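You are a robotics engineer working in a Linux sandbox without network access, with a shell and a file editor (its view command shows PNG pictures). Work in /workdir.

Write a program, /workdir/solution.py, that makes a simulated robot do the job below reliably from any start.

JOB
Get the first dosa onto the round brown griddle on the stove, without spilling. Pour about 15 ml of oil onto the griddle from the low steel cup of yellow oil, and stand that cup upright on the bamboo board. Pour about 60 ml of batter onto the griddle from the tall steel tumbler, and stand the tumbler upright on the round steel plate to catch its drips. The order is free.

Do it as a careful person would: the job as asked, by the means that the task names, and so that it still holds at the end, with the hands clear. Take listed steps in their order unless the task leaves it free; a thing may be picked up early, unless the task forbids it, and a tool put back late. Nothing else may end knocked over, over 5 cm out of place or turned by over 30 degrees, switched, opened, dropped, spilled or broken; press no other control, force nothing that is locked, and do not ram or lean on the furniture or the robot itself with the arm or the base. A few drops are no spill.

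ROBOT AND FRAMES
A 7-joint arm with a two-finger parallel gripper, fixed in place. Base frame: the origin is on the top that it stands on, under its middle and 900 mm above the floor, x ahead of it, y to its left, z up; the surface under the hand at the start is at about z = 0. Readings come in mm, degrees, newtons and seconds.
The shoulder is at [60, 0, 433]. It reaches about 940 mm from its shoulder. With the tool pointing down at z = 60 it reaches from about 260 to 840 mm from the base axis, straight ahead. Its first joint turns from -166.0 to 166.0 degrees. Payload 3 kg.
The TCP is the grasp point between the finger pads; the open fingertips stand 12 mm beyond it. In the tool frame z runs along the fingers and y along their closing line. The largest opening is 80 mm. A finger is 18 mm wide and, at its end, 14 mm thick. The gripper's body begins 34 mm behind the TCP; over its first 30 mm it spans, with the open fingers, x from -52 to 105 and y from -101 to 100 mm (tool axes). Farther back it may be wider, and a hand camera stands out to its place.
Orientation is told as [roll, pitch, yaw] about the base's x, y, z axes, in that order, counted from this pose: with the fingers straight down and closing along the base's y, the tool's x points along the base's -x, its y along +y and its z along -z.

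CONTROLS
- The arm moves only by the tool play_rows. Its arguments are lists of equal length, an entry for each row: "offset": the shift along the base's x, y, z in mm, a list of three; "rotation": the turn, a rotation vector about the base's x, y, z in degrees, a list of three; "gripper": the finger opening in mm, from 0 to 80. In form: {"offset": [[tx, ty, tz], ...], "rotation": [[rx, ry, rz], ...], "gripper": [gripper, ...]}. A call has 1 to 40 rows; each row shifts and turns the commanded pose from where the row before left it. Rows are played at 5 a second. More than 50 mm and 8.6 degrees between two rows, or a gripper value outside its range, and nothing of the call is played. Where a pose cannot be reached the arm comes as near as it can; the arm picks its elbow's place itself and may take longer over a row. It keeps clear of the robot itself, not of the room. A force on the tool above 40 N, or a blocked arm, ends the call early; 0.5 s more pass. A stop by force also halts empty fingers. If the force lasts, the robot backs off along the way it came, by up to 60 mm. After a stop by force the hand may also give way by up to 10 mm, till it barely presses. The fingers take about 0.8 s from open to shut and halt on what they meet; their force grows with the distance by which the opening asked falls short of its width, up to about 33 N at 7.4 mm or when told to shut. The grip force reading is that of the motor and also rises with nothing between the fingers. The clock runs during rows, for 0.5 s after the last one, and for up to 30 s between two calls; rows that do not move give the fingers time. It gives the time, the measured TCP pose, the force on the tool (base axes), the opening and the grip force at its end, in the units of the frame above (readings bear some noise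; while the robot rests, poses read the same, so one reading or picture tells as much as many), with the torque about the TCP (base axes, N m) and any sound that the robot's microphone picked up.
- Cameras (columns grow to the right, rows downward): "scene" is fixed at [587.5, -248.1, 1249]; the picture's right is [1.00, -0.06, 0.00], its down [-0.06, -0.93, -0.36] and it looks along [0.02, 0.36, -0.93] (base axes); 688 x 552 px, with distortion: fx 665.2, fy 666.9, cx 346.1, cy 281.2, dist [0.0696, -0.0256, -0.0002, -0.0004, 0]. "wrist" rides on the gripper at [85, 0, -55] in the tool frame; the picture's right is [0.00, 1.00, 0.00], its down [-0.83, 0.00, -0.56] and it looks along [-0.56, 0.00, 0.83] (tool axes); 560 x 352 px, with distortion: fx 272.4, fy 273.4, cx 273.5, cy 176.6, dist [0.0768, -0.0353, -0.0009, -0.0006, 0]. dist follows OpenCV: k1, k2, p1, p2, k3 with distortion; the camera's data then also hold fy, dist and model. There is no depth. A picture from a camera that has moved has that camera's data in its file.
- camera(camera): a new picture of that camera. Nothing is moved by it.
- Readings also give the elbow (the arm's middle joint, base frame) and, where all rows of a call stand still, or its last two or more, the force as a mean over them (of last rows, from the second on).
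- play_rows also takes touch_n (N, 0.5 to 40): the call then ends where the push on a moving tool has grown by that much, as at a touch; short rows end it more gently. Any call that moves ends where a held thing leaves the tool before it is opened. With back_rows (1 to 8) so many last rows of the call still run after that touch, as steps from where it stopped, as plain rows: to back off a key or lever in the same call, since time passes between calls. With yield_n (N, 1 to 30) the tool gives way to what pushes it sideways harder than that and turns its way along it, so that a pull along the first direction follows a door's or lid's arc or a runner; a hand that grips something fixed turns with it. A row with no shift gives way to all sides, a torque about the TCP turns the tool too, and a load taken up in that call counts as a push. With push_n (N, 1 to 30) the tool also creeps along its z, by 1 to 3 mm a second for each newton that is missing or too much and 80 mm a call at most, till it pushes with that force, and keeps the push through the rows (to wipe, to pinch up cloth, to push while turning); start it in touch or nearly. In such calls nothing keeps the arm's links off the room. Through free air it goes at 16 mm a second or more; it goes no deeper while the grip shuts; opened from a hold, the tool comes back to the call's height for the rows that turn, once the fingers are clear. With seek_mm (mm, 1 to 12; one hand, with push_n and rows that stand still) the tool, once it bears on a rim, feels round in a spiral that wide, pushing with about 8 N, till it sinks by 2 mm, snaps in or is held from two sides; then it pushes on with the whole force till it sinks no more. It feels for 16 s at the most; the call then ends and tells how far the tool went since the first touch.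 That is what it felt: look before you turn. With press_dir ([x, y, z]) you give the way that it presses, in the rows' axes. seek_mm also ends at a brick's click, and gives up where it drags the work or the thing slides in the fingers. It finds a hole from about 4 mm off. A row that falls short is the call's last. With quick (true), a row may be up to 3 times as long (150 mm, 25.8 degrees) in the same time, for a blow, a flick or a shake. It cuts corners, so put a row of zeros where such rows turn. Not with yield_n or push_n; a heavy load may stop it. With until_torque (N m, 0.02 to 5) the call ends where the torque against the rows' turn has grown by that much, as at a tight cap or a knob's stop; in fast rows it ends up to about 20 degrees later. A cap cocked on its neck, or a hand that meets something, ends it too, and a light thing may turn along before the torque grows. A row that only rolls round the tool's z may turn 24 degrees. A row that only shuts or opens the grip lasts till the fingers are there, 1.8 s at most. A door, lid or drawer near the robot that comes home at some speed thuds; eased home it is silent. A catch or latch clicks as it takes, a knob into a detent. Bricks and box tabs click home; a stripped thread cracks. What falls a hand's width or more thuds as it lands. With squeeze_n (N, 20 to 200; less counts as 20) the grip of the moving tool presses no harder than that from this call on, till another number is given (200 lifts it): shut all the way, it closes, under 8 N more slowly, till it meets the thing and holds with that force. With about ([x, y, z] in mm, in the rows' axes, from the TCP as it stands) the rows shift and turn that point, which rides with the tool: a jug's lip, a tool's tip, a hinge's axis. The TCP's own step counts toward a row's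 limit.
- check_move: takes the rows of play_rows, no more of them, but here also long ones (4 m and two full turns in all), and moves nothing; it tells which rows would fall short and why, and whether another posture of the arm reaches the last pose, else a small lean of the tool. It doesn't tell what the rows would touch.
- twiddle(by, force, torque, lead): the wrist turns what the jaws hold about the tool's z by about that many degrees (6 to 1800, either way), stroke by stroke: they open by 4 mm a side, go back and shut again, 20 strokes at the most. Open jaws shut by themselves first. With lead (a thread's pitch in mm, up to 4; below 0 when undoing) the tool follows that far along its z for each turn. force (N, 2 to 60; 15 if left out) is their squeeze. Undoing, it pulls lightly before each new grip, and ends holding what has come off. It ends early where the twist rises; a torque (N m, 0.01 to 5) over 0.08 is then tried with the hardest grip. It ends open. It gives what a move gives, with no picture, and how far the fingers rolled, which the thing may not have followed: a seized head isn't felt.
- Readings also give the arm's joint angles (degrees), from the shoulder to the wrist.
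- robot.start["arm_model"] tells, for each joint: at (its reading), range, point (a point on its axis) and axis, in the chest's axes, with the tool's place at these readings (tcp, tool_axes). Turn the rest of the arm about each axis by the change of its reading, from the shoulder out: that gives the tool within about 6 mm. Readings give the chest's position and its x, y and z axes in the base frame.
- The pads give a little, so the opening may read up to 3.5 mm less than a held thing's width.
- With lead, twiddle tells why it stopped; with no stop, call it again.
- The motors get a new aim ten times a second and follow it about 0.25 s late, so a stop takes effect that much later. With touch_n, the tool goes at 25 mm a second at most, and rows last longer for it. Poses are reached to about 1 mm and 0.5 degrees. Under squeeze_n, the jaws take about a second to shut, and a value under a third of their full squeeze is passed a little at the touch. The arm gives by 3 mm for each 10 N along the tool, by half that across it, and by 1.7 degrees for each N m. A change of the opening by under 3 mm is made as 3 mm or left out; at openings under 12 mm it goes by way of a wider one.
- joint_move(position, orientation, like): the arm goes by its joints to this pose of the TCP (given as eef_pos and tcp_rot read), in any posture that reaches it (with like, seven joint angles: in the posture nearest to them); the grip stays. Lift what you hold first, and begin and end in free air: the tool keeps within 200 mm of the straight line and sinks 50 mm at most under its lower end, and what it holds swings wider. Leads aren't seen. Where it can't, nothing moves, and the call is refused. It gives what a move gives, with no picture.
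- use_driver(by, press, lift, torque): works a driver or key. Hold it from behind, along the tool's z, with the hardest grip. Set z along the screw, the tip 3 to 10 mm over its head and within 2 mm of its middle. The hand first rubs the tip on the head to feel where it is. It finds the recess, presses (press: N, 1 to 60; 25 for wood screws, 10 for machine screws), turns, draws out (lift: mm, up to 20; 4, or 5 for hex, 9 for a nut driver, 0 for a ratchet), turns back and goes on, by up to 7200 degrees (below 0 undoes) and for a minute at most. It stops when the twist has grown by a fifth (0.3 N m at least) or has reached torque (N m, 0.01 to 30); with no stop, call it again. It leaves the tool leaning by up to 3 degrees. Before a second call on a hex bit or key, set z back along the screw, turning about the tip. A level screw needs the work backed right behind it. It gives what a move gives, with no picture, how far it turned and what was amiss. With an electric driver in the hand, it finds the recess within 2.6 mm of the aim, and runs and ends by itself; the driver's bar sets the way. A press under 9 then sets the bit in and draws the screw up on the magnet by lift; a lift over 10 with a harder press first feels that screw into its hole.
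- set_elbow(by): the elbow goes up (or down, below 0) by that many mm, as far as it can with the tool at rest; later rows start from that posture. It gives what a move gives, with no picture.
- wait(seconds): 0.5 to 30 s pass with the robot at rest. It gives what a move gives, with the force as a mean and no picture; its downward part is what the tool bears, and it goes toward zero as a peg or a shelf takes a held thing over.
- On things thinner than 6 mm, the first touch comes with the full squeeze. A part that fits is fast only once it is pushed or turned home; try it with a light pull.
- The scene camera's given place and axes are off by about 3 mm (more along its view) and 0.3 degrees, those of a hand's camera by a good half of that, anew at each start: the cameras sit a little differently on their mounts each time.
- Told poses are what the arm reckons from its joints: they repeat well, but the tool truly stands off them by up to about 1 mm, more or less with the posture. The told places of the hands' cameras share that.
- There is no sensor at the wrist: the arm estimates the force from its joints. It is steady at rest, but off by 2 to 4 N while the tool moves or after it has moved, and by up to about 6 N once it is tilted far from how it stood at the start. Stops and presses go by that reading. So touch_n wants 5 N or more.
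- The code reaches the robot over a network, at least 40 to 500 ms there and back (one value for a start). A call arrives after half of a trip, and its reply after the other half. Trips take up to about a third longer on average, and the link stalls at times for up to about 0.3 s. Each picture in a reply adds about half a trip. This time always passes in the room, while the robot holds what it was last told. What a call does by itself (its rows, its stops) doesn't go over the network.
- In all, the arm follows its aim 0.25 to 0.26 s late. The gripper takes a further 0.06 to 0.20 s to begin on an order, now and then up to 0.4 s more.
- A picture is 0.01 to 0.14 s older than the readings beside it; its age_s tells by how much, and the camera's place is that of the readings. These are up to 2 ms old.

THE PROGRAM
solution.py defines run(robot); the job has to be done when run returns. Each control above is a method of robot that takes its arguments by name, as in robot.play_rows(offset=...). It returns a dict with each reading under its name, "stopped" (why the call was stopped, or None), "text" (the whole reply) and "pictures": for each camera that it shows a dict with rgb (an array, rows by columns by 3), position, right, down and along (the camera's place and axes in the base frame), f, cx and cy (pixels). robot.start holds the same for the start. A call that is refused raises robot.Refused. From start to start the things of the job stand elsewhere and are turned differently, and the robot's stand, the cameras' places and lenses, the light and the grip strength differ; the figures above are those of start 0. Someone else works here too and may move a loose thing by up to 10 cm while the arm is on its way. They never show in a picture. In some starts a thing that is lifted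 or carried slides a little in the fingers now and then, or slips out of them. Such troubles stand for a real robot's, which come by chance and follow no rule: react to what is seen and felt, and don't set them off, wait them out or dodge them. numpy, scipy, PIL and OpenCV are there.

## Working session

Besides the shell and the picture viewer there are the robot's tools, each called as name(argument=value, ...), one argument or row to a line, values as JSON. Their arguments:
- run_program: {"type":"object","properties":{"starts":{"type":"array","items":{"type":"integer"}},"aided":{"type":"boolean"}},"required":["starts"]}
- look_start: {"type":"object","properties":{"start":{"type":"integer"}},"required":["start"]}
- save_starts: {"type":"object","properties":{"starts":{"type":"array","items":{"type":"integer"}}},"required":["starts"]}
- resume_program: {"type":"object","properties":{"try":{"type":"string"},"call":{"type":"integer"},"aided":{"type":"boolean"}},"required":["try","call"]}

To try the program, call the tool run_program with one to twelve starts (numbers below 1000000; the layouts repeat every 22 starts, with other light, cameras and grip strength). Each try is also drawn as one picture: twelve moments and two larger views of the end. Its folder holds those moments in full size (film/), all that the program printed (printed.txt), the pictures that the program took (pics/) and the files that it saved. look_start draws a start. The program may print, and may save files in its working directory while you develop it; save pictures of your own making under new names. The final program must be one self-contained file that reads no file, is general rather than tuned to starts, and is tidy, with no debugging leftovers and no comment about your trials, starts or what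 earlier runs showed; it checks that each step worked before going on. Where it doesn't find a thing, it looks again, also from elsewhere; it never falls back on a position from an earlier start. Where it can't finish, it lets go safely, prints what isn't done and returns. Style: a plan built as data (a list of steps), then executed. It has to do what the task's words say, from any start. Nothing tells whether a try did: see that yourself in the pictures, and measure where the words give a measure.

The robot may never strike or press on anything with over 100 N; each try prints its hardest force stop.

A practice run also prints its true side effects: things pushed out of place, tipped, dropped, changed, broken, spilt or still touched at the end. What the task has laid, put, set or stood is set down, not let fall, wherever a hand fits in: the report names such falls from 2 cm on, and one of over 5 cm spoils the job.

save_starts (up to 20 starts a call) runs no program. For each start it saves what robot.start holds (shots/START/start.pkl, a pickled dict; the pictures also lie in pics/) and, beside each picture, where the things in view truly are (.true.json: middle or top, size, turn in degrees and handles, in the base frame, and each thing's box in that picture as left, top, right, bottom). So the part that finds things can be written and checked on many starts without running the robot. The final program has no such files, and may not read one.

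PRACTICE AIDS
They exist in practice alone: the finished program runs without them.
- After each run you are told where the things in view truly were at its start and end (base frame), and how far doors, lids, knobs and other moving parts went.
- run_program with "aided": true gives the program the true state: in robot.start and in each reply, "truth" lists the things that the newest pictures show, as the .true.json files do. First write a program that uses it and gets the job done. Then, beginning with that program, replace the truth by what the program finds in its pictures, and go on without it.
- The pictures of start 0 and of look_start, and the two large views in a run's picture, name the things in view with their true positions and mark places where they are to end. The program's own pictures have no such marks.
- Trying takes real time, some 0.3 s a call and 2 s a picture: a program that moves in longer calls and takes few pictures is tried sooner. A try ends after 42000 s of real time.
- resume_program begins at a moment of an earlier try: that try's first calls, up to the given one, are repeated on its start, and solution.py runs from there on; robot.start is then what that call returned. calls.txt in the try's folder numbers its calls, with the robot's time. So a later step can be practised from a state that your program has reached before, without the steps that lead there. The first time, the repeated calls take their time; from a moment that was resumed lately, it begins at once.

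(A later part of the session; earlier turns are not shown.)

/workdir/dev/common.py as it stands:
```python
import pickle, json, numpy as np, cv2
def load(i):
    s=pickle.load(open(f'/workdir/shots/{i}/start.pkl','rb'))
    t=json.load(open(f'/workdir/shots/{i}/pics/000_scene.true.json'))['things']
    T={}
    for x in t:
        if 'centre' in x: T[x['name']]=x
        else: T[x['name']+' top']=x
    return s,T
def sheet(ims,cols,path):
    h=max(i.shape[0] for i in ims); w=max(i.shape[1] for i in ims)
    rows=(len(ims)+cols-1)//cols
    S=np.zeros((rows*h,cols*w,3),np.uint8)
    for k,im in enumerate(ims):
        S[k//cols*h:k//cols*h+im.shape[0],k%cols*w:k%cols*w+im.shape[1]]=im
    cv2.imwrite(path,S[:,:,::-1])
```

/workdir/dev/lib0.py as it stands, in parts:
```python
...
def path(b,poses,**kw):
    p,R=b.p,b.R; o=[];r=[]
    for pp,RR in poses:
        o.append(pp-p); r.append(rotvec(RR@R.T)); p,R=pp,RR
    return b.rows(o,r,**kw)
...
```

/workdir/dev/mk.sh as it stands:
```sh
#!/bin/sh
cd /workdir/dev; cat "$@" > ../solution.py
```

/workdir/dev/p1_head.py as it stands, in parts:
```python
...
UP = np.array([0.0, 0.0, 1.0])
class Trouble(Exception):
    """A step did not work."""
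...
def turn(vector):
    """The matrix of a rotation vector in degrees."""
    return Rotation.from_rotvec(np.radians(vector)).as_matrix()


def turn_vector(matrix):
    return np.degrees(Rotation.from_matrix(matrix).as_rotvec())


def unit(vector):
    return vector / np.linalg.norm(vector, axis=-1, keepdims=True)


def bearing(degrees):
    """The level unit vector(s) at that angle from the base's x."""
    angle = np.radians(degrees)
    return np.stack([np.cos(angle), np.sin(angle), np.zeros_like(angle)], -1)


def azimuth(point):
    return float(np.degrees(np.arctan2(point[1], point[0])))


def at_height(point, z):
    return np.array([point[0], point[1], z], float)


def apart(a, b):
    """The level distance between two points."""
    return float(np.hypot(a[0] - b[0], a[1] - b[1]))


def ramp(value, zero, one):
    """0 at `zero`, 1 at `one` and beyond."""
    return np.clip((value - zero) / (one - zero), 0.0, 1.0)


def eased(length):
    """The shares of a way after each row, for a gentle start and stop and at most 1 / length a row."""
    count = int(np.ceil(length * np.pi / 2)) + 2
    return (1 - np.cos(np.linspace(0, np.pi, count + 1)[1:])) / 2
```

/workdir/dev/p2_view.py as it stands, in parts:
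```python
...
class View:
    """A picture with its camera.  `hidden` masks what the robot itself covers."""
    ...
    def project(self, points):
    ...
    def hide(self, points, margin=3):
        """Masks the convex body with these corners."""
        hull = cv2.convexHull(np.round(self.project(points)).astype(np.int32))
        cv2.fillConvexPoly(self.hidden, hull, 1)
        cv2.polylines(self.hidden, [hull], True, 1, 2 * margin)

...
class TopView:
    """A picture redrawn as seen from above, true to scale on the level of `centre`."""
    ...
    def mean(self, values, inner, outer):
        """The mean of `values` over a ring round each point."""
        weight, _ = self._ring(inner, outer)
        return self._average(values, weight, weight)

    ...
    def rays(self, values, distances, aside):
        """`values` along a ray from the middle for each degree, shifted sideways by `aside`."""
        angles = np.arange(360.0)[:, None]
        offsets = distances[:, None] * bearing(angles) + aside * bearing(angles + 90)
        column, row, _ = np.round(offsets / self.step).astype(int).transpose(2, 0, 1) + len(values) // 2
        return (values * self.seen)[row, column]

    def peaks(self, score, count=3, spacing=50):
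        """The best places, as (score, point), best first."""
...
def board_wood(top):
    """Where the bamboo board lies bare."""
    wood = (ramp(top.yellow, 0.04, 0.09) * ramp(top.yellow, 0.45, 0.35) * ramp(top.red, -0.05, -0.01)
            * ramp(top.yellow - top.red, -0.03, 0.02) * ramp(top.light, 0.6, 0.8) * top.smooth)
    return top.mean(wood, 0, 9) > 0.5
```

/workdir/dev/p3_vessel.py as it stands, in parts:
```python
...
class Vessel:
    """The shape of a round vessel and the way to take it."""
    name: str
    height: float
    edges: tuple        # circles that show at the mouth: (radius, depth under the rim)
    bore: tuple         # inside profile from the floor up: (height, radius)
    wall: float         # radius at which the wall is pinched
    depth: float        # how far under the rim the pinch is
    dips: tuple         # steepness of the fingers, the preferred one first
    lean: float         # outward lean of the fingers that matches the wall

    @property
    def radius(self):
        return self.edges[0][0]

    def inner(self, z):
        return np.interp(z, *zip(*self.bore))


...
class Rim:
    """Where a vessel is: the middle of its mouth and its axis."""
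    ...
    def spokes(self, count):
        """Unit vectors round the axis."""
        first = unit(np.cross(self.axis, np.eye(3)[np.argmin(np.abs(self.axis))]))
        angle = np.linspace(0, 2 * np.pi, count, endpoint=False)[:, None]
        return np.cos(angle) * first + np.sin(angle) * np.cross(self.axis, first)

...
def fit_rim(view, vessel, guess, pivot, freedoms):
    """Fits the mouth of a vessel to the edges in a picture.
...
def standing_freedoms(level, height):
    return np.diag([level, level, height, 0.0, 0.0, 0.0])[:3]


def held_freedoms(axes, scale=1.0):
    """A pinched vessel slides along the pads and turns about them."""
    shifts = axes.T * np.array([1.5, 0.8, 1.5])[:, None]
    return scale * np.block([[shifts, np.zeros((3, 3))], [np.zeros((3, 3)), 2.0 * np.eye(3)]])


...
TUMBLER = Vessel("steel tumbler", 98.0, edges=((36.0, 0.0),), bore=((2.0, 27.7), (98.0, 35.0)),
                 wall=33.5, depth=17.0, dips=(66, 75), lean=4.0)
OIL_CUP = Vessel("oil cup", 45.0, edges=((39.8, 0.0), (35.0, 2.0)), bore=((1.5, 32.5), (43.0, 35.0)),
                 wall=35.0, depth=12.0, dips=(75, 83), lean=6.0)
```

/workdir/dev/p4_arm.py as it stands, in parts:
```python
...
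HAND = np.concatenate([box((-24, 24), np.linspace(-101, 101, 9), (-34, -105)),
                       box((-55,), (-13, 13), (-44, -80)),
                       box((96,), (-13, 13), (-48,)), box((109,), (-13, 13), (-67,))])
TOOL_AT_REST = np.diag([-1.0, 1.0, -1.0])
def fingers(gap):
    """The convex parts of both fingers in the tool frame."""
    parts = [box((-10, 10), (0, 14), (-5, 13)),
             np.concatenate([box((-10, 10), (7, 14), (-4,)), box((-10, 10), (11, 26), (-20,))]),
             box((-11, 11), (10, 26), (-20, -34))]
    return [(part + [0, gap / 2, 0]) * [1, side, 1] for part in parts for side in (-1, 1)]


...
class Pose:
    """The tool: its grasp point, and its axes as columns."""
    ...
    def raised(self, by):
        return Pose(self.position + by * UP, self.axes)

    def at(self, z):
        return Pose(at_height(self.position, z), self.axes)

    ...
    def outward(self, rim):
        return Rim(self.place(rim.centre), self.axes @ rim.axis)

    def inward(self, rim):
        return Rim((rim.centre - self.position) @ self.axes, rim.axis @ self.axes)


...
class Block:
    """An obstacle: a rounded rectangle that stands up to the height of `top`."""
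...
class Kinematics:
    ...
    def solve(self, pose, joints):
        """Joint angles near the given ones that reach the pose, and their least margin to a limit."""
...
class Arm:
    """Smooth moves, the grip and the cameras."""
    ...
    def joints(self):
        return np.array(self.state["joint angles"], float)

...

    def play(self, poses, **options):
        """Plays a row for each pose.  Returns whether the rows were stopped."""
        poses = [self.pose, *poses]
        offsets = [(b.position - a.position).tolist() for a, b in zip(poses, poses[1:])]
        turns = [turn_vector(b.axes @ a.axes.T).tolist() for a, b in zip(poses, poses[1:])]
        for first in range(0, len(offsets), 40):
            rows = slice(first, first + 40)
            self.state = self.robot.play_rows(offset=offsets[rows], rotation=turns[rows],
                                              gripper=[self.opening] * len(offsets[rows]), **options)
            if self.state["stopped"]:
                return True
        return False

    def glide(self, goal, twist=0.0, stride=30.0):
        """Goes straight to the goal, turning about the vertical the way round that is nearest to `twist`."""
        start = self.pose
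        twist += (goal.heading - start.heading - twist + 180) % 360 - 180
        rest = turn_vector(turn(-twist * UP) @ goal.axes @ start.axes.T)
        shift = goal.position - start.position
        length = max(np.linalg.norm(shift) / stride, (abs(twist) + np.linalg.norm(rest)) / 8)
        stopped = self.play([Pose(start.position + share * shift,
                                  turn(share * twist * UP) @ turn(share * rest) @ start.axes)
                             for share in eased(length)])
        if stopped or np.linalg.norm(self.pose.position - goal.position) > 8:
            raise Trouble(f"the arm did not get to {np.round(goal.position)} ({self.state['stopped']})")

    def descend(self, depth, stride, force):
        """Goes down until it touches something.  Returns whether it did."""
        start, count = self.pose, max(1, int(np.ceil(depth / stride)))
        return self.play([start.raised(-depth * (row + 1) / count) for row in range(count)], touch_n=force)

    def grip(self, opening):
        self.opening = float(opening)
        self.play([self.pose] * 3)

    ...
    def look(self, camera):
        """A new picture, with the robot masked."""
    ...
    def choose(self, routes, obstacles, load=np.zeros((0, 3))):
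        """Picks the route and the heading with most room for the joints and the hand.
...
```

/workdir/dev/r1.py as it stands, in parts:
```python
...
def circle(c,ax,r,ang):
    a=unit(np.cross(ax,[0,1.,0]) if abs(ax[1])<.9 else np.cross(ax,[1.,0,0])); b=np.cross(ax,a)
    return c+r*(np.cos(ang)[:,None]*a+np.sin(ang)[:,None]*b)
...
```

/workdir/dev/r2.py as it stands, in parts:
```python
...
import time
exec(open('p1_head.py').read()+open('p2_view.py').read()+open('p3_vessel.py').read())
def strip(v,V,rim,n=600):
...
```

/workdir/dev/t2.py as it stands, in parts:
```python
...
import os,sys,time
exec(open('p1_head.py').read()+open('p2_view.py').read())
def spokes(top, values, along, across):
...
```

```bash
cd /workdir/dev; python3 - <<'E'
s=open('p1_head.py').read()
s=s[:s.index('\n\n\ndef eased')]+'\n'
open('p1_head.py','w').write(s)
s=open('p4_arm.py').read()
a=s.index('    def play(self'); b=s.index('    def descend')
s=s[:a]+'''    def play(self, poses, **options):
        """Plays a row for each pose.  Returns whether the rows were stopped."""
        pairs = list(zip([self.pose, *poses], poses))
        self.state = self.robot.play_rows(offset=[(b.position - a.position).tolist() for a, b in pairs],
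                                          rotation=[turn_vector(b.axes @ a.axes.T).tolist() for a, b in pairs],
                                          gripper=[self.opening] * len(pairs), **options)
        return bool(self.state["stopped"])

    def sweep(self, path, length):
        """Follows path(0) to path(1), by 1 / length a row at most, starting and stopping gently."""
        legs = int(length // 24) + 1
        count = int(np.ceil(length / legs * np.pi / 2)) + 2
        shares = (1 - np.cos(np.linspace(0, np.pi, count + 1)[1:])) / 2
        for leg in range(legs):
            if self.play([path((leg + share) / legs) for share in shares]):
                raise Trouble(f"the arm was stopped: {self.state['stopped']}")
        goal, pose = path(1.0), self.pose
        if (np.linalg.norm(pose.position - goal.position) > 8
                or np.linalg.norm(turn_vector(pose.axes @ goal.axes.T)) > 3):
            raise Trouble("the arm fell short of its aim")

    def glide(self, goal, twist=0.0, stride=30.0):
        """Goes straight to the goal, turning about the vertical the way round that is nearest to `twist`."""
        start = self.pose
        twist += (goal.heading - start.heading - twist + 180) % 360 - 180
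        rest = turn_vector(turn(-twist * UP) @ goal.axes @ start.axes.T)
        shift = goal.position - start.position
        self.sweep(lambda share: Pose(start.position + share * shift,
                                      turn(share * twist * UP) @ turn(share * rest) @ start.axes),
                   max(np.linalg.norm(shift) / stride, (abs(twist) + np.linalg.norm(rest)) / 7.5))

'''+s[b:]
open('p4_arm.py','w').write(s)
E
cat > p5_job.py <<'E'


# ---------------------------------------------------------------- the job

@dataclass(frozen=True)
class Thing:
    """Something round that is looked for."""
    name: str
    score: object       # rates each point of a top view
    level: float        # the height at which it shows
    needed: float       # the least score that counts
    radius: float
    top: float


GRIDDLE = Thing("griddle", griddle_score, 140.0, 0.7, 142.0, 143.0)
PLATE = Thing("steel plate", plate_score, 20.0, 0.35, 124.0, 22.0)
THINGS = {TUMBLER: Thing(TUMBLER.name, tumbler_score, 98.0, 0.45, 38.0, 98.0),
          OIL_CUP: Thing(OIL_CUP.name, oil_cup_score, 25.0, 0.4, 42.0, 45.0)}
PLATE_FLOOR, BOARD_TOP = 4.0, 18.0
TRAVEL = 285.0          # height of the grasp point on the way
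OPEN = 26.0             # opening for a wall
PINCH = (3.0, 6.5)      # gap with a wall deep between the pads


def pinch_pose(vessel, centre, heading, dip):
    """The pose that has the wall between the pads, with the vessel to the left of the heading."""
    ahead, right = bearing(heading), bearing(heading - 90)
    axes = turn(ahead * vessel.lean) @ turn(right * (90 - dip)) @ np.stack([ahead, right, -UP], 1)
    return Pose(centre - vessel.depth * UP + vessel.wall * right, axes)


@dataclass(frozen=True)
class Hold:
    """A vessel in the fingers, with its rim in the tool frame."""
    vessel: Vessel
    rim: Rim

    @property
    def outline(self):
        ring = self.rim.centre + self.rim.spokes(16) * (self.vessel.radius + 1)
        return np.concatenate([ring, ring - self.rim.axis * self.vessel.height])

    def _axes(self, heading, tilt):
        """The tool's axes for that tilt toward the heading, and the lip in the tool frame."""
        left = unit(np.cross(self.rim.axis, [1.0, 0.0, 0.0]))
        own = np.stack([np.cross(left, self.rim.axis), left, self.rim.axis])
        return (turn(heading * UP) @ turn([0.0, tilt, 0.0]) @ own,
                self.rim.centre + own[0] * self.vessel.radius)

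    def standing(self, foot, heading):
        axes, _ = self._axes(heading, 0.0)
        return Pose(foot + self.vessel.height * UP - axes @ self.rim.centre, axes)

    def pouring(self, griddle, heading, tilt):
        """The lip over the griddle's middle, as low as the vessel and the hand allow."""
        axes, lip = self._axes(heading, tilt)
        lowest = ((np.concatenate([HAND, self.outline]) - lip) @ axes[2]).min()
        point = at_height(griddle - 12 * bearing(heading), GRIDDLE.top + 14 + max(-lowest, 16))
        return Pose(point - axes @ lip, axes)


class Cook:
    """The steps of the job."""

    def __init__(self, robot):
        self.arm = Arm(robot)
        self.places = {}        # where each thing was last seen
        self.fixtures = [Block(400 * UP, 130.0)]
        self.hold = None
        self.filled, self.left = {}, {}

    # -- looking

    def obstacles(self, but=None):
        return self.fixtures + [Block(at_height(place, thing.top), thing.radius)
                                for thing, place in self.places.items() if thing is not but]

    def view(self, camera):
        view = self.arm.look(camera)
        if self.hold:
            view.hide(self.arm.pose.place(self.hold.outline), 4)
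        return view

    def spot(self, thing, view, near=None):
        """Where the picture shows the thing, within reach and, if given, near that point; or None."""
        centre, half = (np.array([450.0, 0.0]), 750) if near is None else (near, 150 + thing.radius + 30)
        top = TopView(view, view.granite(), at_height(centre, thing.level), half, 3 if near is None else 2)
        x, y = top.points[..., 0], top.points[..., 1]
        allowed = (np.hypot(x, y) > 200) & (np.hypot(x, y) < 1020) & (x > 0) & (np.abs(y) < 2.2 * x + 100)
        if near is not None:
            allowed &= np.hypot(x - near[0], y - near[1]) < 150
        if thing is not GRIDDLE and GRIDDLE in self.places:
            for block in self.fixtures[1:]:
                allowed &= np.hypot(x - self.places[GRIDDLE][0], y - self.places[GRIDDLE][1]) > 150
        score, point = top.peaks(np.where(allowed, thing.score(top), -1), 1)[0]
        self.note("spot", thing.name, round(score, 2), np.round(point))
        return point if score >= thing.needed else None

    def lookouts(self):
        """Pictures from where the arm is, then from a row of places over the counter."""
        yield self.view("scene")
        yield self.view("wrist")
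        for angle in (25, -10, -45, 55):
            here = self.arm.pose
            self.arm.glide(here.at(max(here.position[2], TRAVEL)))
            swing = angle - azimuth(here.position)
            self.arm.glide(Pose(at_height(600 * bearing(angle), 420), turn(swing * UP) @ here.axes), swing)
            yield self.view("scene")
            yield self.view("wrist")

    def find(self, thing):
        for view in self.lookouts():
            point = self.spot(thing, view)
            if point is not None:
                self.places[thing] = point
                return view
        raise Trouble(f"the {thing.name} was not found")

    def note(self, *words):
        pass

    # -- steps

    def survey(self):
        """Finds the griddle, the stove under it and its handle, and whatever else is in sight."""
        view = self.find(GRIDDLE)
        griddle, granite = self.places[GRIDDLE], view.granite()
        top = TopView(view, granite, at_height(griddle, 95), 540, 3)
        steel = sum(np.sign(170 - abs(aside)) * top.rays(top.smooth, np.arange(-120, 470, 10), aside)
                    for aside in (-195, -145, 145, 195))
        along = float(np.argmax(steel.mean(1)))
        top = TopView(view, granite, at_height(griddle, 165), 330, 3)
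        left, bar, right = (top.rays(np.log(top.light), np.arange(180, 310, 5), aside) for aside in (28, 0, -28))
        handle = float(np.argmax(ramp(np.minimum(left, right) - bar, 0, 0.4).mean(1)))
        stove = griddle + 170 * bearing(along)
        self.note("stove", along, handle)
        self.fixtures += [Block(at_height(stove, 98), 5.0, (305, 168), along),
                          Block(at_height(stove, 80), 5.0, (200, 188), along),
                          Block(at_height(griddle + 255 * bearing(handle), 185), 18.0, (70, 0), handle)]
        for thing in (PLATE, *THINGS.values()):
            point = self.spot(thing, view)
            if point is not None:
                self.places[thing] = point

    def approach(self, vessel):
        """Brings the open fingers just over the vessel's wall.  Returns the pose that pinches it."""
        arm, thing = self.arm, THINGS[vessel]
        for _ in range(6):
            arm.glide(arm.pose.at(max(arm.pose.position[2], TRAVEL)))
            if thing not in self.places:
                self.find(thing)
            centre = at_height(self.places[thing], vessel.height)
            dips = {(lambda heading, dip=dip: [pinch_pose(vessel, centre, heading, dip)]): dip for dip in vessel.dips}
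            route, heading, twist = arm.choose(list(dips), self.obstacles(thing))
            self.note("pick", heading, twist, dips[route])
            arm.opening = OPEN
            arm.glide(route(heading)[0].at(TRAVEL), twist, 45)
            seen = self.spot(thing, arm.look("wrist"), centre)
            if seen is None:
                del self.places[thing]
                continue
            self.places[thing] = seen
            if apart(seen, centre) > 25:
                continue
            rim = Rim(at_height(seen, vessel.height))
            for _ in range(3):
                aim = rim.centre
                arm.glide(pinch_pose(vessel, aim, heading, dips[route]).raised(vessel.depth + 35))
                rim, quality = fit_rim(arm.look("wrist"), vessel, rim, rim.centre, standing_freedoms(5, 1))
                self.note("rim", np.round(rim.centre, 1), round(quality, 2))
                if quality < 0.45:
                    break
                self.places[thing] = rim.centre
                if apart(rim.centre, aim) < 5:
                    return rim, pinch_pose(vessel, at_height(rim.centre, vessel.height), heading, dips[route])
        raise Trouble(f"the {vessel.name} could not be made out from near")

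    def pick(self, vessel):
        arm = self.arm
        for _ in range(4):
            rim, pinch = self.approach(vessel)
            arm.glide(pinch.raised(vessel.depth + 20))
            if not arm.descend(arm.pose.position[2] - pinch.position[2], 5, 8):
                arm.grip(0)
                self.note("gap", arm.gap, arm.pose.position - pinch.position)
                if PINCH[0] < arm.gap < PINCH[1]:
                    self.hold = Hold(vessel, pinch.inward(Rim(at_height(rim.centre, vessel.height))))
                    self.origin = at_height(self.places.pop(THINGS[vessel]), 0)
                    arm.glide(arm.pose.raised(15), stride=6)
                    self.watch()
                    arm.glide(arm.pose.at(TRAVEL), stride=20)
                    return
                arm.grip(OPEN)
            arm.glide(pinch.raised(vessel.depth + 35))
        raise Trouble(f"the {vessel.name} could not be taken")

    def watch(self):
        """Sees how the vessel sits in the fingers now."""
        view, pose, hold = self.arm.look("wrist"), self.arm.pose, self.hold
        for scale in (1, 3):
            rim, quality = fit_rim(view, hold.vessel, pose.outward(hold.rim), pose.position,
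                                   held_freedoms(pose.axes, scale))
            new = pose.inward(rim)
            self.note("held", self.arm.gap, np.round(new.centre, 2), np.round(np.degrees(new.axis), 2),
                      round(quality, 2), "tilt", round(rim.tilt, 1))
            if quality > 0.45:
                self.hold = Hold(hold.vessel, new)
                return view, rim
        raise Trouble(f"the {hold.vessel.name} is not seen in the fingers")

    def tip(self, place, heading, start, end, pace):
        self.arm.sweep(lambda share: self.hold.pouring(place, heading, start + share * (end - start)),
                       abs(end - start) / pace)

    def carry_to_griddle(self):
        arm, griddle = self.arm, self.places[GRIDDLE]
        self.watch()
        route, heading, twist = arm.choose(
            [lambda heading: [self.hold.pouring(griddle, heading, tilt) for tilt in (0, 45, self.hold.vessel.steepest)]],
            self.obstacles(), self.hold.outline)
        self.note("pour", heading, twist)
        arm.glide(route(heading)[0].at(TRAVEL), twist)
        self.spot(GRIDDLE, self.view("wrist"), griddle)
        arm.glide(route(heading)[0], stride=15)
        return heading

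    def plate_spot(self, view, near):
        point = self.spot(PLATE, view, near)
        if point is None:
            return None
        self.places[PLATE] = point
        return at_height(point, PLATE_FLOOR)

    def board_spot(self, view, near):
        """A bare place on the board, well inside its edges and easy to reach; or None."""
        centre, half = (np.array([450.0, 0.0]), 750) if near is None else (near, 260)
        top = TopView(view, view.granite(), at_height(centre, BOARD_TOP), half, 3)
        wood = board_wood(top)
        room = ndimage.distance_transform_edt(wood) * top.step
        reach = np.linalg.norm(top.points[..., :2], axis=2)
        away = np.abs(reach - 480) if near is None else np.linalg.norm(top.points - at_height(near, BOARD_TOP), axis=2)
        point = top.peaks(np.minimum(room, 100) - 0.1 * away, 1)[0][1]
        self.note("board", point, room.max())
        return point if room.max() > 60 else None

    def stand(self, vessel, where):
        arm = self.arm
        arm.glide(arm.pose.at(TRAVEL), stride=15)
        foot = next((spot for view in self.lookouts() if (spot := where(self, view, None)) is not None), None)
        if foot is None:
            raise Trouble("its place was not found")
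        route, heading, twist = arm.choose([lambda heading: [self.hold.standing(foot, heading)]], self.obstacles(PLATE))
        self.note("stand", heading, twist)
        arm.glide(route(heading)[0].at(TRAVEL), twist)
        where(self, self.view("wrist"), foot)
        self.watch()
        arm.glide(self.hold.standing(foot, heading).raised(50))
        where(self, self.view("wrist"), foot)
        self.set_down(foot, heading)

    def set_down(self, foot, heading):
        arm, vessel = self.arm, self.hold.vessel
        down = self.hold.standing(foot, heading)
        arm.glide(down.raised(10), stride=12)
        for _ in range(4):
            touched = arm.descend(arm.pose.position[2] - down.position[2] + 12, 1.5, 6)
            self.note("down", touched, arm.pose.position - down.position, arm.state["force"])
            if touched and arm.pose.position[2] - down.position[2] < 4:
                break
        arm.grip(OPEN)
        self.hold = None
        arm.glide(arm.pose.raised(vessel.depth + 35), stride=12)
        rim, quality = fit_rim(arm.look("wrist"), vessel, Rim(foot + vessel.height * UP), foot, standing_freedoms(4, 2))
        self.note("stood", rim.centre - foot, round(quality, 2))
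        self.places[THINGS[vessel]] = rim.centre
        arm.glide(arm.pose.at(TRAVEL))
E
python3 - <<'E'
s=open('p3_vessel.py').read()
s=s.replace("""    lean: float         # outward lean of the fingers that matches the wall
""","""    lean: float         # outward lean of the fingers that matches the wall
    steepest: float     # the most that it is ever tipped
""").replace("lean=4.0)","lean=4.0, steepest=88.0)").replace("lean=6.0)","lean=6.0, steepest=70.0)")
open('p3_vessel.py','w').write(s)
E
cat > d_log.py <<'E'


# ---- dev
import pickle, traceback
np.set_printoptions(precision=2, suppress=True, linewidth=200)
class Spy:
    def __init__(s, robot):
        s._r = robot; s.start = robot.start; s.Refused = robot.Refused; s.last = robot.start; s.log = []; s.tag = ''; s.cook = None; s.n = 0; s.moves=[]
    def __getattr__(s, name):
        def call(**kw):
            r = getattr(s._r, name)(**kw); s.n += 1
            if name == 'camera':
                h = s.cook and s.cook.hold
                s.log.append(dict(tag=s.tag, cam=kw['camera'], pic=r['pictures'][kw['camera']], truth=r.get('truth'), n=s.n,
                                  by=[f.name for f in traceback.extract_stack()[-6:-1]],
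                                  hold=h and (h.vessel.name, h.rim.centre, h.rim.axis),
                                  read={k: v for k, v in s.last.items() if k not in ('pictures', 'truth', 'text', 'arm_model')}))
            elif 'eef_pos' in r:
                s.last = r; s.moves.append((s.n, r['t'], r['eef_pos'], r['tcp_rot'], r['joint angles'], r['finger_gap'], r['force'], r['stopped']))
            return r
        return call
def dev_run(robot, cls, work):
    spy = Spy(robot); cook = cls(spy); spy.cook = cook; cook.spy = spy
    def note(*w): print(f'[{spy.n} p{len(spy.log)-1} t{spy.last["t"]:.0f}]', *w)
    cook.note = note
    try: work(cook)
    except Exception: traceback.print_exc(file=__import__('sys').stdout)
    finally:
        pickle.dump(spy.log, open('log.pkl', 'wb')); pickle.dump(spy.moves, open('moves.pkl', 'wb'))
        q = np.array([m[4] for m in spy.moves]); print('q min', q.min(0), 'max', q.max(0))
E
cat > d1.py <<'E'
def work(c):
    c.survey()
    for v, angles, where in ((TUMBLER, (66, 72, 78), Cook.plate_spot), (OIL_CUP, (42, 47, 52), Cook.board_spot)):
        c.spy.tag = v.name
        c.pick(v); h = c.carry_to_griddle(); g = c.places[GRIDDLE]
        c.arm.rest(1); c.spy.tag = v.name + ' level 0'; c.watch()
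        for a in angles:
            c.spy.tag = v.name + f' tip {a}'
            c.tip(g, h, 0, a - 15, 4); c.tip(g, h, a - 15, a, 1.5); c.arm.rest(4); c.watch(); c.note(c.arm.joints)
            c.tip(g, h, a, 0, 4); c.arm.rest(2); c.spy.tag = v.name + f' level {a}'; c.watch()
        c.spy.tag = v.name
        c.stand(v, where)
    c.view('scene')
def run(robot): dev_run(robot, Cook, work)
E
./mk.sh p1_head.py p2_view.py p3_vessel.py p4_arm.py p5_job.py d_log.py d1.py; cd ..; python3 -c "import solution"
```

```text
(no output)
```

run_program(
  starts=[0],
  aided=true,
)

```text
start 0: the program ran to its end; ended at 51 s after 23 calls; force stops 0; side effects: steel tumbler is still touched; picture: runs/011_start0/film.png
truly, at the start (base frame, mm): oil cup middle [699.0, -78.0, 22.0], turned -16.0 degrees; tawa griddle middle [874.0, 277.0, 154.0], turned -38.0 degrees; bamboo board top [290.0, 280.0, 18.0], turned 0.0 degrees; steel tumbler middle [656.0, 56.0, 49.0], turned 112.0 degrees; steel plate top [321.0, -45.0, 4.0], turned -103.0 degrees; bamboo board middle [290.0, 280.0, 9.0], turned 0.0 degrees
truly, at the end (base frame, mm): oil cup middle [699.0, -78.0, 22.0], turned -16.0 degrees; tawa griddle middle [874.0, 277.0, 154.0], turned -38.0 degrees; bamboo board top [290.0, 280.0, 18.0], turned 0.0 degrees; steel tumbler middle [787.0, 387.0, 213.0], turned 167.0 degrees; steel plate top [321.0, -45.0, 4.0], turned -103.0 degrees; money plant middle [578.0, 539.0, 113.0], turned 0.0 degrees; left stove knob middle [860.0, 154.0, 58.0], turned to 0.0 degrees (shut 0.0, open 165.0); steel ladle middle [571.0, 268.0, 16.0], turned 88.0 degrees; glass saucer middle [585.0, 542.0, 8.0], turned 0.0 degrees; burner head middle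 [1140.0, 335.0, 107.0], turned 0.0 degrees; pan support middle [1140.0, 335.0, 109.0], turned 0.0 degrees; right stove knob middle [1080.0, 154.0, 58.0], turned to 0.0 degrees (shut 0.0, open 165.0)
truly, parts that move: left stove knob turns from 0 (shut) to 165 (open) degrees: 0 at the start, 0 to 0 on the way, 0 at the end; top right drawer unit drawer slides from 0 (shut) to 475 (open) mm: 0 at the start, 0 to 0 on the way, 0 at the end; second right drawer unit drawer slides from 0 (shut) to 475 (open) mm: 0 at the start, 0 to 0 on the way, 0 at the end; right stove knob turns from 0 (shut) to 165 (open) degrees: 0 at the start, 0 to 0 on the way, 0 at the end
[1 p0 t0] spot griddle 1.15 [801. 339. 140.]
[1 p0 t0] stove 358.0 320.0
[1 p0 t0] spot steel plate 1.24 [324. -45.  20.]
[1 p0 t0] spot steel tumbler 1.1 [657.  57.  98.]
[1 p0 t0] spot oil cup 1.0 [699. -78.  25.]
[2 p0 t2] pick 220.10000000000002 40 66
[4 p1 t6] spot steel tumbler 0.92 [651.  57.  98.]
[6 p2 t9] rim [652.2  57.4  96.6] 0.85
[9 p2 t15] gap 5.3 [-0.16 -0.41  0.4 ]
[11 p3 t16] held 5.3 [  3.28 -34.94  -7.64] [ 24.81  -9.44 -50.78] 0.62 tilt 5.8
[13 p4 t21] held 5.3 [  4.69 -34.35  -6.74] [ 26.04  -8.51 -50.32] 0.68 tilt 5.6
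[13 p4 t21] pour 279.9925825063621 60
[15 p5 t26] spot griddle 0.87 [799. 341. 140.]
[18 p6 t30] held 5.3 [  5.77 -33.19  -6.41] [ 26.05  -6.19 -50.65] 0.84 tilt 2.4
[22 p7 t44] held 5.3 [  7.   -31.21  -6.71] [ 25.34  -3.83 -51.25] 0.84 tilt 65.2
[22 p7 t44] [  14.    54.5   12.2   72.6   38.9   45.3 -103.5]
Traceback (most recent call last):
  File "solution.py", line 843, in dev_run
    try: work(cook)
         ~~~~^^^^^^
  File "solution.py", line 857, in work
    c.tip(g, h, a, 0, 4); c.arm.rest(2); c.spy.tag = v.name + f' level {a}'; c.watch()
    ~~~~~^^^^^^^^^^^^^^^
  File "solution.py", line 753, in tip
    self.arm.sweep(lambda share: self.hold.pouring(place, heading, start + share * (end - start)),
    ~~~~~~~~~~~~~~^^^^^^^^^^^^^^^^^^^^^^^^^^^^^^^^^^^^^^^^^^^^^^^^^^^^^^^^^^^^^^^^^^^^^^^^^^^^^^^^
  File "solution.py", line 476, in sweep
    raise Trouble("the arm fell short of its aim")
<run_path>.Trouble: the arm fell short of its aim
q min [  14.   -23.   -21.    28.8  -21.3   45.3 -103.5] max [ 49.   74.3  12.2 144.1  38.9  82.5  49.8]
```

```bash
cd /workdir/dev; cat > lg.py <<'E'
import pickle,sys,glob,numpy as np
from common import *
exec(open('p1_head.py').read()+open('p2_view.py').read()+open('p3_vessel.py').read()+open('p4_arm.py').read()+open('p5_job.py').read())
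np.set_printoptions(precision=2,suppress=True,linewidth=220)
def logs(pat):
    for d in sorted(glob.glob(f'/workdir/runs/{pat}')):
        try: yield d.split('/')[-1],pickle.load(open(d+'/log.pkl','rb'))
        except FileNotFoundError: pass
def pose_of(l):
    return Pose(np.array(l['read']['eef_pos']),Rotation.from_euler('xyz',l['read']['tcp_rot'],degrees=True).as_matrix()@TOOL_AT_REST)
def view_of(l):
    v=View(l['pic']); p=pose_of(l)
    for f in fingers(l['read']['finger_gap']): v.hide(p.place(f),4)
    return v
def tr(l,name):
    for x in l['truth'] or []:
        if x['name']==name and 'centre' in x: return x
def draw(v,V,rim,s=2,col=(255,0,0),gain=1.4):
    im=cv2.resize((np.clip(v.rgb/255*gain,0,1)**.8*255).astype(np.uint8),None,fx=s,fy=s,interpolation=cv2.INTER_CUBIC)
    for r,d in V.edges:
        for p in v.project(rim.centre-rim.axis*d+rim.spokes(60)*r): cv2.circle(im,tuple(np.round((p+.5)*s-.5).astype(int)),1,col,-1)
    return im
VES={v.name:v for v in(TUMBLER,OIL_CUP)}
E
python3 - <<'E'
from lg import *
for m in pickle.load(open('../runs/011_start0/moves.pkl','rb')): print(m)
(_,L),=logs('011*'); ims=[]
for i in (2,3,4,6,7):
    l=L[i]; t=tr(l,'steel tumbler'); p=pose_of(l); print(i,t['centre'],t['tilt'],(np.array(t['centre'])-p.position)@p.axes)
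    if i>2:
        h=L[min(i+1,7)]['hold']; ims.append(draw(view_of(l),TUMBLER,p.outward(Rim(h[1],h[2])))[:,100:800])
sheet(ims,2,'../viz/a.png')
E
```

```text
(2, 1.9, [322.8, 316.7, 421.5], [0.0, 0.0, 0.1], [49.0, -23.0, 1.2, 144.1, 0.6, 58.9, 49.8], 80.2, [0.2, -0.3, 0.2], None)
(3, 6.0, [635.3, 83.1, 284.7], [-4.5, 24.0, 38.2], [31.1, 27.9, -21.0, 102.4, -5.5, 70.7, -25.8], 26.6, [-2.8, 2.3, -0.2], None)
(5, 9.0, [629.9, 82.8, 133.8], [-4.5, 23.9, 38.2], [27.9, 42.6, -17.3, 103.4, -3.0, 55.3, -24.0], 26.6, [-1.8, 1.9, 1.7], None)
(7, 10.6, [630.4, 83.3, 116.7], [-4.5, 24.0, 38.2], [27.5, 44.7, -16.8, 102.6, -2.7, 54.1, -23.8], 26.6, [-1.2, -0.5, 0.9], None)
(8, 12.9, [630.4, 82.6, 81.2], [-4.5, 24.0, 38.2], [26.6, 49.2, -15.9, 100.6, -2.3, 51.5, -23.5], 26.6, [-2.0, 0.6, 0.5], None)
(9, 14.6, [630.5, 82.6, 81.4], [-4.5, 24.0, 38.2], [26.6, 49.2, -15.9, 100.7, -2.3, 51.5, -23.4], 5.3, [-1.8, 0.0, 0.5], None)
(10, 16.5, [630.3, 82.2, 96.5], [-4.4, 24.0, 38.2], [26.8, 47.2, -16.1, 101.6, -2.6, 52.6, -23.6], 5.3, [0.7, 0.6, -5.1], None)
(12, 20.9, [630.8, 82.4, 285.9], [-4.4, 24.0, 38.2], [30.0, 26.9, -19.7, 103.5, -6.3, 70.5, -25.2], 5.3, [-2.1, 0.1, -4.4], None)
(14, 25.8, [760.4, 379.6, 283.5], [-9.2, 26.9, 100.3], [38.5, 64.2, -8.8, 41.7, -20.8, 77.5, -62.9], 5.3, [0.2, 1.5, -1.3], None)
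(16, 28.2, [760.3, 378.8, 241.8], [-9.6, 27.0, 100.1], [38.5, 66.3, -8.8, 44.0, -21.3, 73.3, -60.8], 5.3, [0.3, 1.3, -1.0], None)
(17, 29.9, [760.2, 378.9, 241.9], [-9.6, 27.0, 100.1], [38.5, 66.3, -8.8, 44.0, -21.3, 73.3, -60.8], 5.3, [0.4, 1.2, -0.9], None)
(19, 35.5, [761.9, 377.0, 240.7], [-7.1, -23.7, 100.0], [22.7, 52.2, 3.4, 71.2, 25.6, 46.1, -90.2], 5.3, [-2.7, -1.9, -2.2], None)
(20, 39.8, [763.3, 369.9, 226.1], [-6.6, -38.9, 99.8], [14.0, 54.5, 12.2, 72.6, 38.9, 45.4, -103.5], 5.3, [-3.3, 0.0, 0.2], None)
(21, 44.5, [763.3, 370.0, 226.2], [-6.6, -38.9, 99.8], [14.0, 54.5, 12.2, 72.6, 38.9, 45.3, -103.5], 5.3, [-3.2, 0.0, 0.4], None)
(23, 51.3, [756.3, 381.3, 245.3], [-4.6, 22.2, 100.0], [39.8, 74.3, -19.8, 28.8, -3.1, 82.5, -66.9], 5.3, [0.7, 0.4, -3.3], None)
2 [656.0, 56.0, 49.0] 0 [-37.96 -31.13  78.62]
3 [650.0, 57.0, 64.0] 0 [-13.13 -29.61  32.1 ]
4 [650.0, 57.0, 253.0] 0 [-12.82 -29.42  32.66]
6 [794.0, 383.0, 212.0] 6 [-11.89 -28.93  32.78]
7 [791.0, 403.0, 212.0] 63 [-12.72 -29.42  32.1 ]
```

View /workdir/viz/a.png

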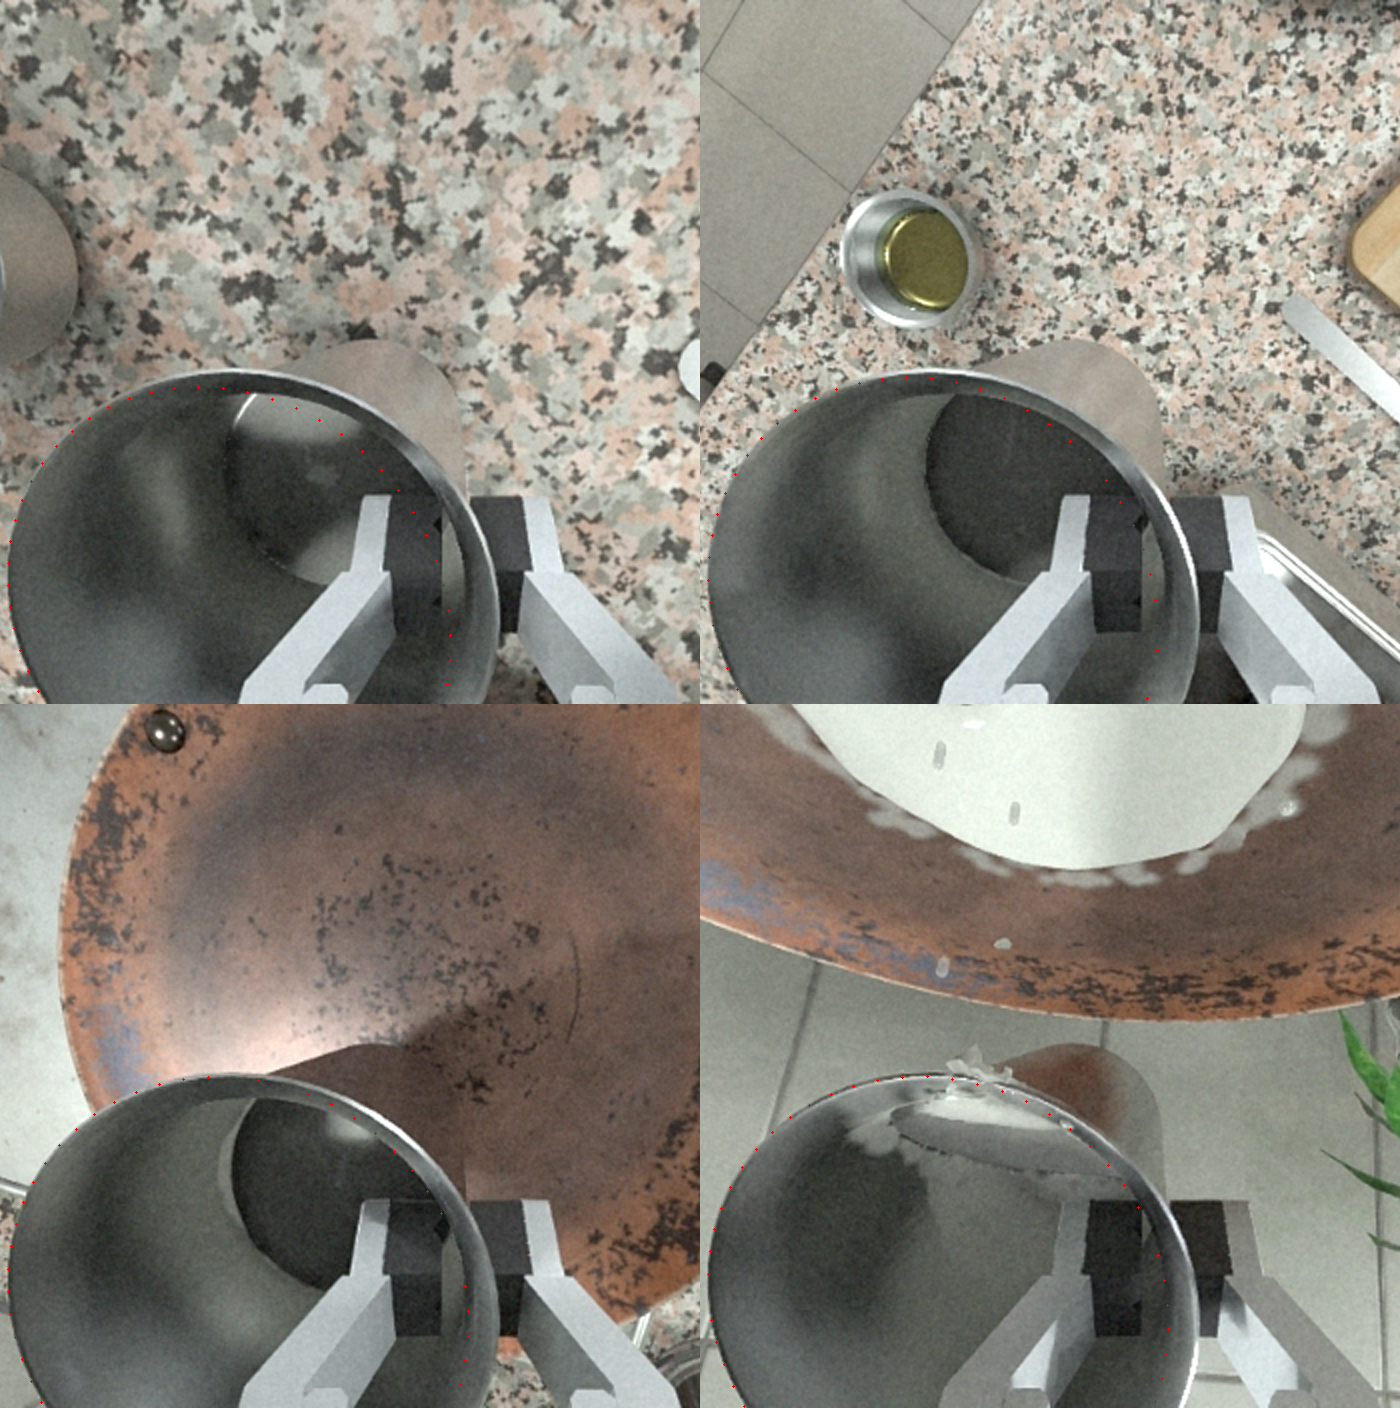

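```bash
cd /workdir/dev; cat > d2.py <<'E'
def work(c):
    arm = c.arm; arm.opening = 80.
    T = {x['name']: x for x in c.spy.start['truth'] if 'centre' in x} if isinstance(c.spy.start['truth'], list) else None
    if T is None:
        t = c.spy.start['truth']; t = t.get('things', sum([v if isinstance(v, list) else v.get('things', []) for v in t.values() if isinstance(v, (list, dict))], []))
        T = {x['name']: x for x in t if 'centre' in x}
    def cam_pose(centre, h, dip, dist, aside=0):
        ahead, right = bearing(h), bearing(h - 90)
        axes = turn(right * (90 - dip)) @ np.stack([ahead, right, -UP], 1)
        look = axes @ unit(np.array([-0.45, aside, 0.89]))
        return Pose(centre - look * dist - axes @ [85, 0, -55], axes)
    for v in (TUMBLER, OIL_CUP):
        C = at_height(T[v.name]['centre'], v.height); az = azimuth(C)
        k = 0 if v is TUMBLER else 15
        for rel, views in ((-200, [(63, 125 + k), (63, 200), (85, 130 + k)]), (-140, [(63, 130 + k), (100, 170 + k)]), (-90, [(63, 125 + k), (63, 260), (85, 135 + k), (105, 170 + k)]), (-30, [(63, 125 + k), (90, 140 + k), (120, 190), (134, 200)])):
            for dip, dist in views:
                p = cam_pose(C - (0 if dip < 110 else v.height / 2) * UP, az + rel, dip, dist)
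                if p.place(HAND)[:, 2].min() < 108: p = p.raised(108 - p.place(HAND)[:, 2].min())
                q, m = arm.kinematics.solve(p, np.array([az, 40, 0, 100, 0, 50, -180 - rel]))
                if m < 3: print('skip', v.name, rel, dip); continue
                tw = arm.joints[6] - q[6]
                try:
                    if abs(tw) > 30 or apart(p.position, arm.pose.position) > 60:
                        arm.glide(arm.pose.at(max(arm.pose.position[2], 200)), stride=45); arm.glide(p.at(max(p.position[2], 200)), tw, 45)
                    arm.glide(p, stride=45)
                except Trouble as e: print(e)
                c.spy.tag = f'{v.name}|{rel} {dip} {dist}'; arm.look('wrist')
    arm.glide(arm.pose.at(250))
def run(robot): dev_run(robot, Cook, work)
E
./mk.sh p1_head.py p2_view.py p3_vessel.py p4_arm.py p5_job.py d_log.py d2.py
```

```text
(no output)
```

run_program(
  starts=[11],
  aided=true,
)

```text
start 11: the program ran to its end; ended at 101 s after 59 calls; force stops 0; side effects: none; picture: runs/012_start11/film.png
truly, at the start (base frame, mm): oil cup middle [820.0, 5.0, 22.0], turned -6.0 degrees; tawa griddle middle [874.0, 277.0, 154.0], turned -38.0 degrees; steel tumbler middle [642.0, -117.0, 49.0], turned -74.0 degrees; steel plate top [380.0, -10.0, 4.0], turned 0.0 degrees; steel plate middle [380.0, -10.0, 11.0], turned 0.0 degrees; steel ladle middle [571.0, 268.0, 16.0], turned 88.0 degrees
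truly, at the end (base frame, mm): oil cup middle [820.0, 5.0, 22.0], turned -6.0 degrees; tawa griddle middle [874.0, 277.0, 154.0], turned -38.0 degrees; bamboo board top [290.0, 280.0, 18.0], turned 0.0 degrees; steel tumbler middle [642.0, -117.0, 49.0], turned -74.0 degrees; steel plate top [380.0, -10.0, 4.0], turned 0.0 degrees; left stove knob middle [860.0, 154.0, 58.0], turned to 0.0 degrees (shut 0.0, open 165.0); pan support middle [800.0, 335.0, 109.0], turned 0.0 degrees; right stove knob middle [1080.0, 154.0, 58.0], turned to 0.0 degrees (shut 0.0, open 165.0); top right drawer unit drawer middle [800.0, 93.0, -120.0], slid to 0.0 (shut 0.0, open 475.0); steel ladle middle [571.0, 268.0, 16.0], turned 88.0 degrees
truly, parts that move: left stove knob turns from 0 (shut) to 165 (open) degrees: 0 at the start, 0 to 0 on the way, 0 at the end; top right drawer unit drawer slides from 0 (shut) to 475 (open) mm: 0 at the start, 0 to 0 on the way, 0 at the end; right stove knob turns from 0 (shut) to 165 (open) degrees: 0 at the start, 0 to 0 on the way, 0 at the end; second right drawer unit drawer slides from 0 (shut) to 475 (open) mm: 0 at the start, 0 to 0 on the way, 0 at the end
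skip steel tumbler -30 134
skip oil cup -200 63
skip oil cup -200 63
skip oil cup -200 85
skip oil cup -140 63
skip oil cup -30 120
skip oil cup -30 134
q min [ -34.5  -13.1  -19.9   52.3  -89.5    2.7 -152.9] max [ 13.2  72.6  22.8 141.6  13.   83.5  11.6]
```

```bash
cd /workdir/dev; python3 - <<'E'
from lg import *
(_,L),=logs('012*'); ims=[]
for i,l in enumerate(L):
    n=l['tag'].split('|')[0]; V=VES[n]; t=tr(l,n); v=view_of(l); c=at_height(t['centre'],V.height)
    P=v.project(np.concatenate([c+Rim(c).spokes(30)*44,at_height(c,0)+Rim(c).spokes(30)*36])); m=(P.min(0)+P.max(0))/2; h=(P.max(0)-P.min(0)).max()/2
    s=190/h; M=np.array([[s,0,190-s*m[0]],[0,s,190-s*m[1]]])
    im=cv2.warpAffine((np.clip(v.rgb/255*1.3,0,1)**.8*255).astype(np.uint8),M,(380,380),flags=cv2.INTER_CUBIC)
    cv2.putText(im,f"{i} {l['tag'].split('|')[1]}",(3,14),0,.5,(255,0,0),1); ims.append(im)
sheet(ims,5,'../viz/a.png')
E
```

```text
(no output)
```

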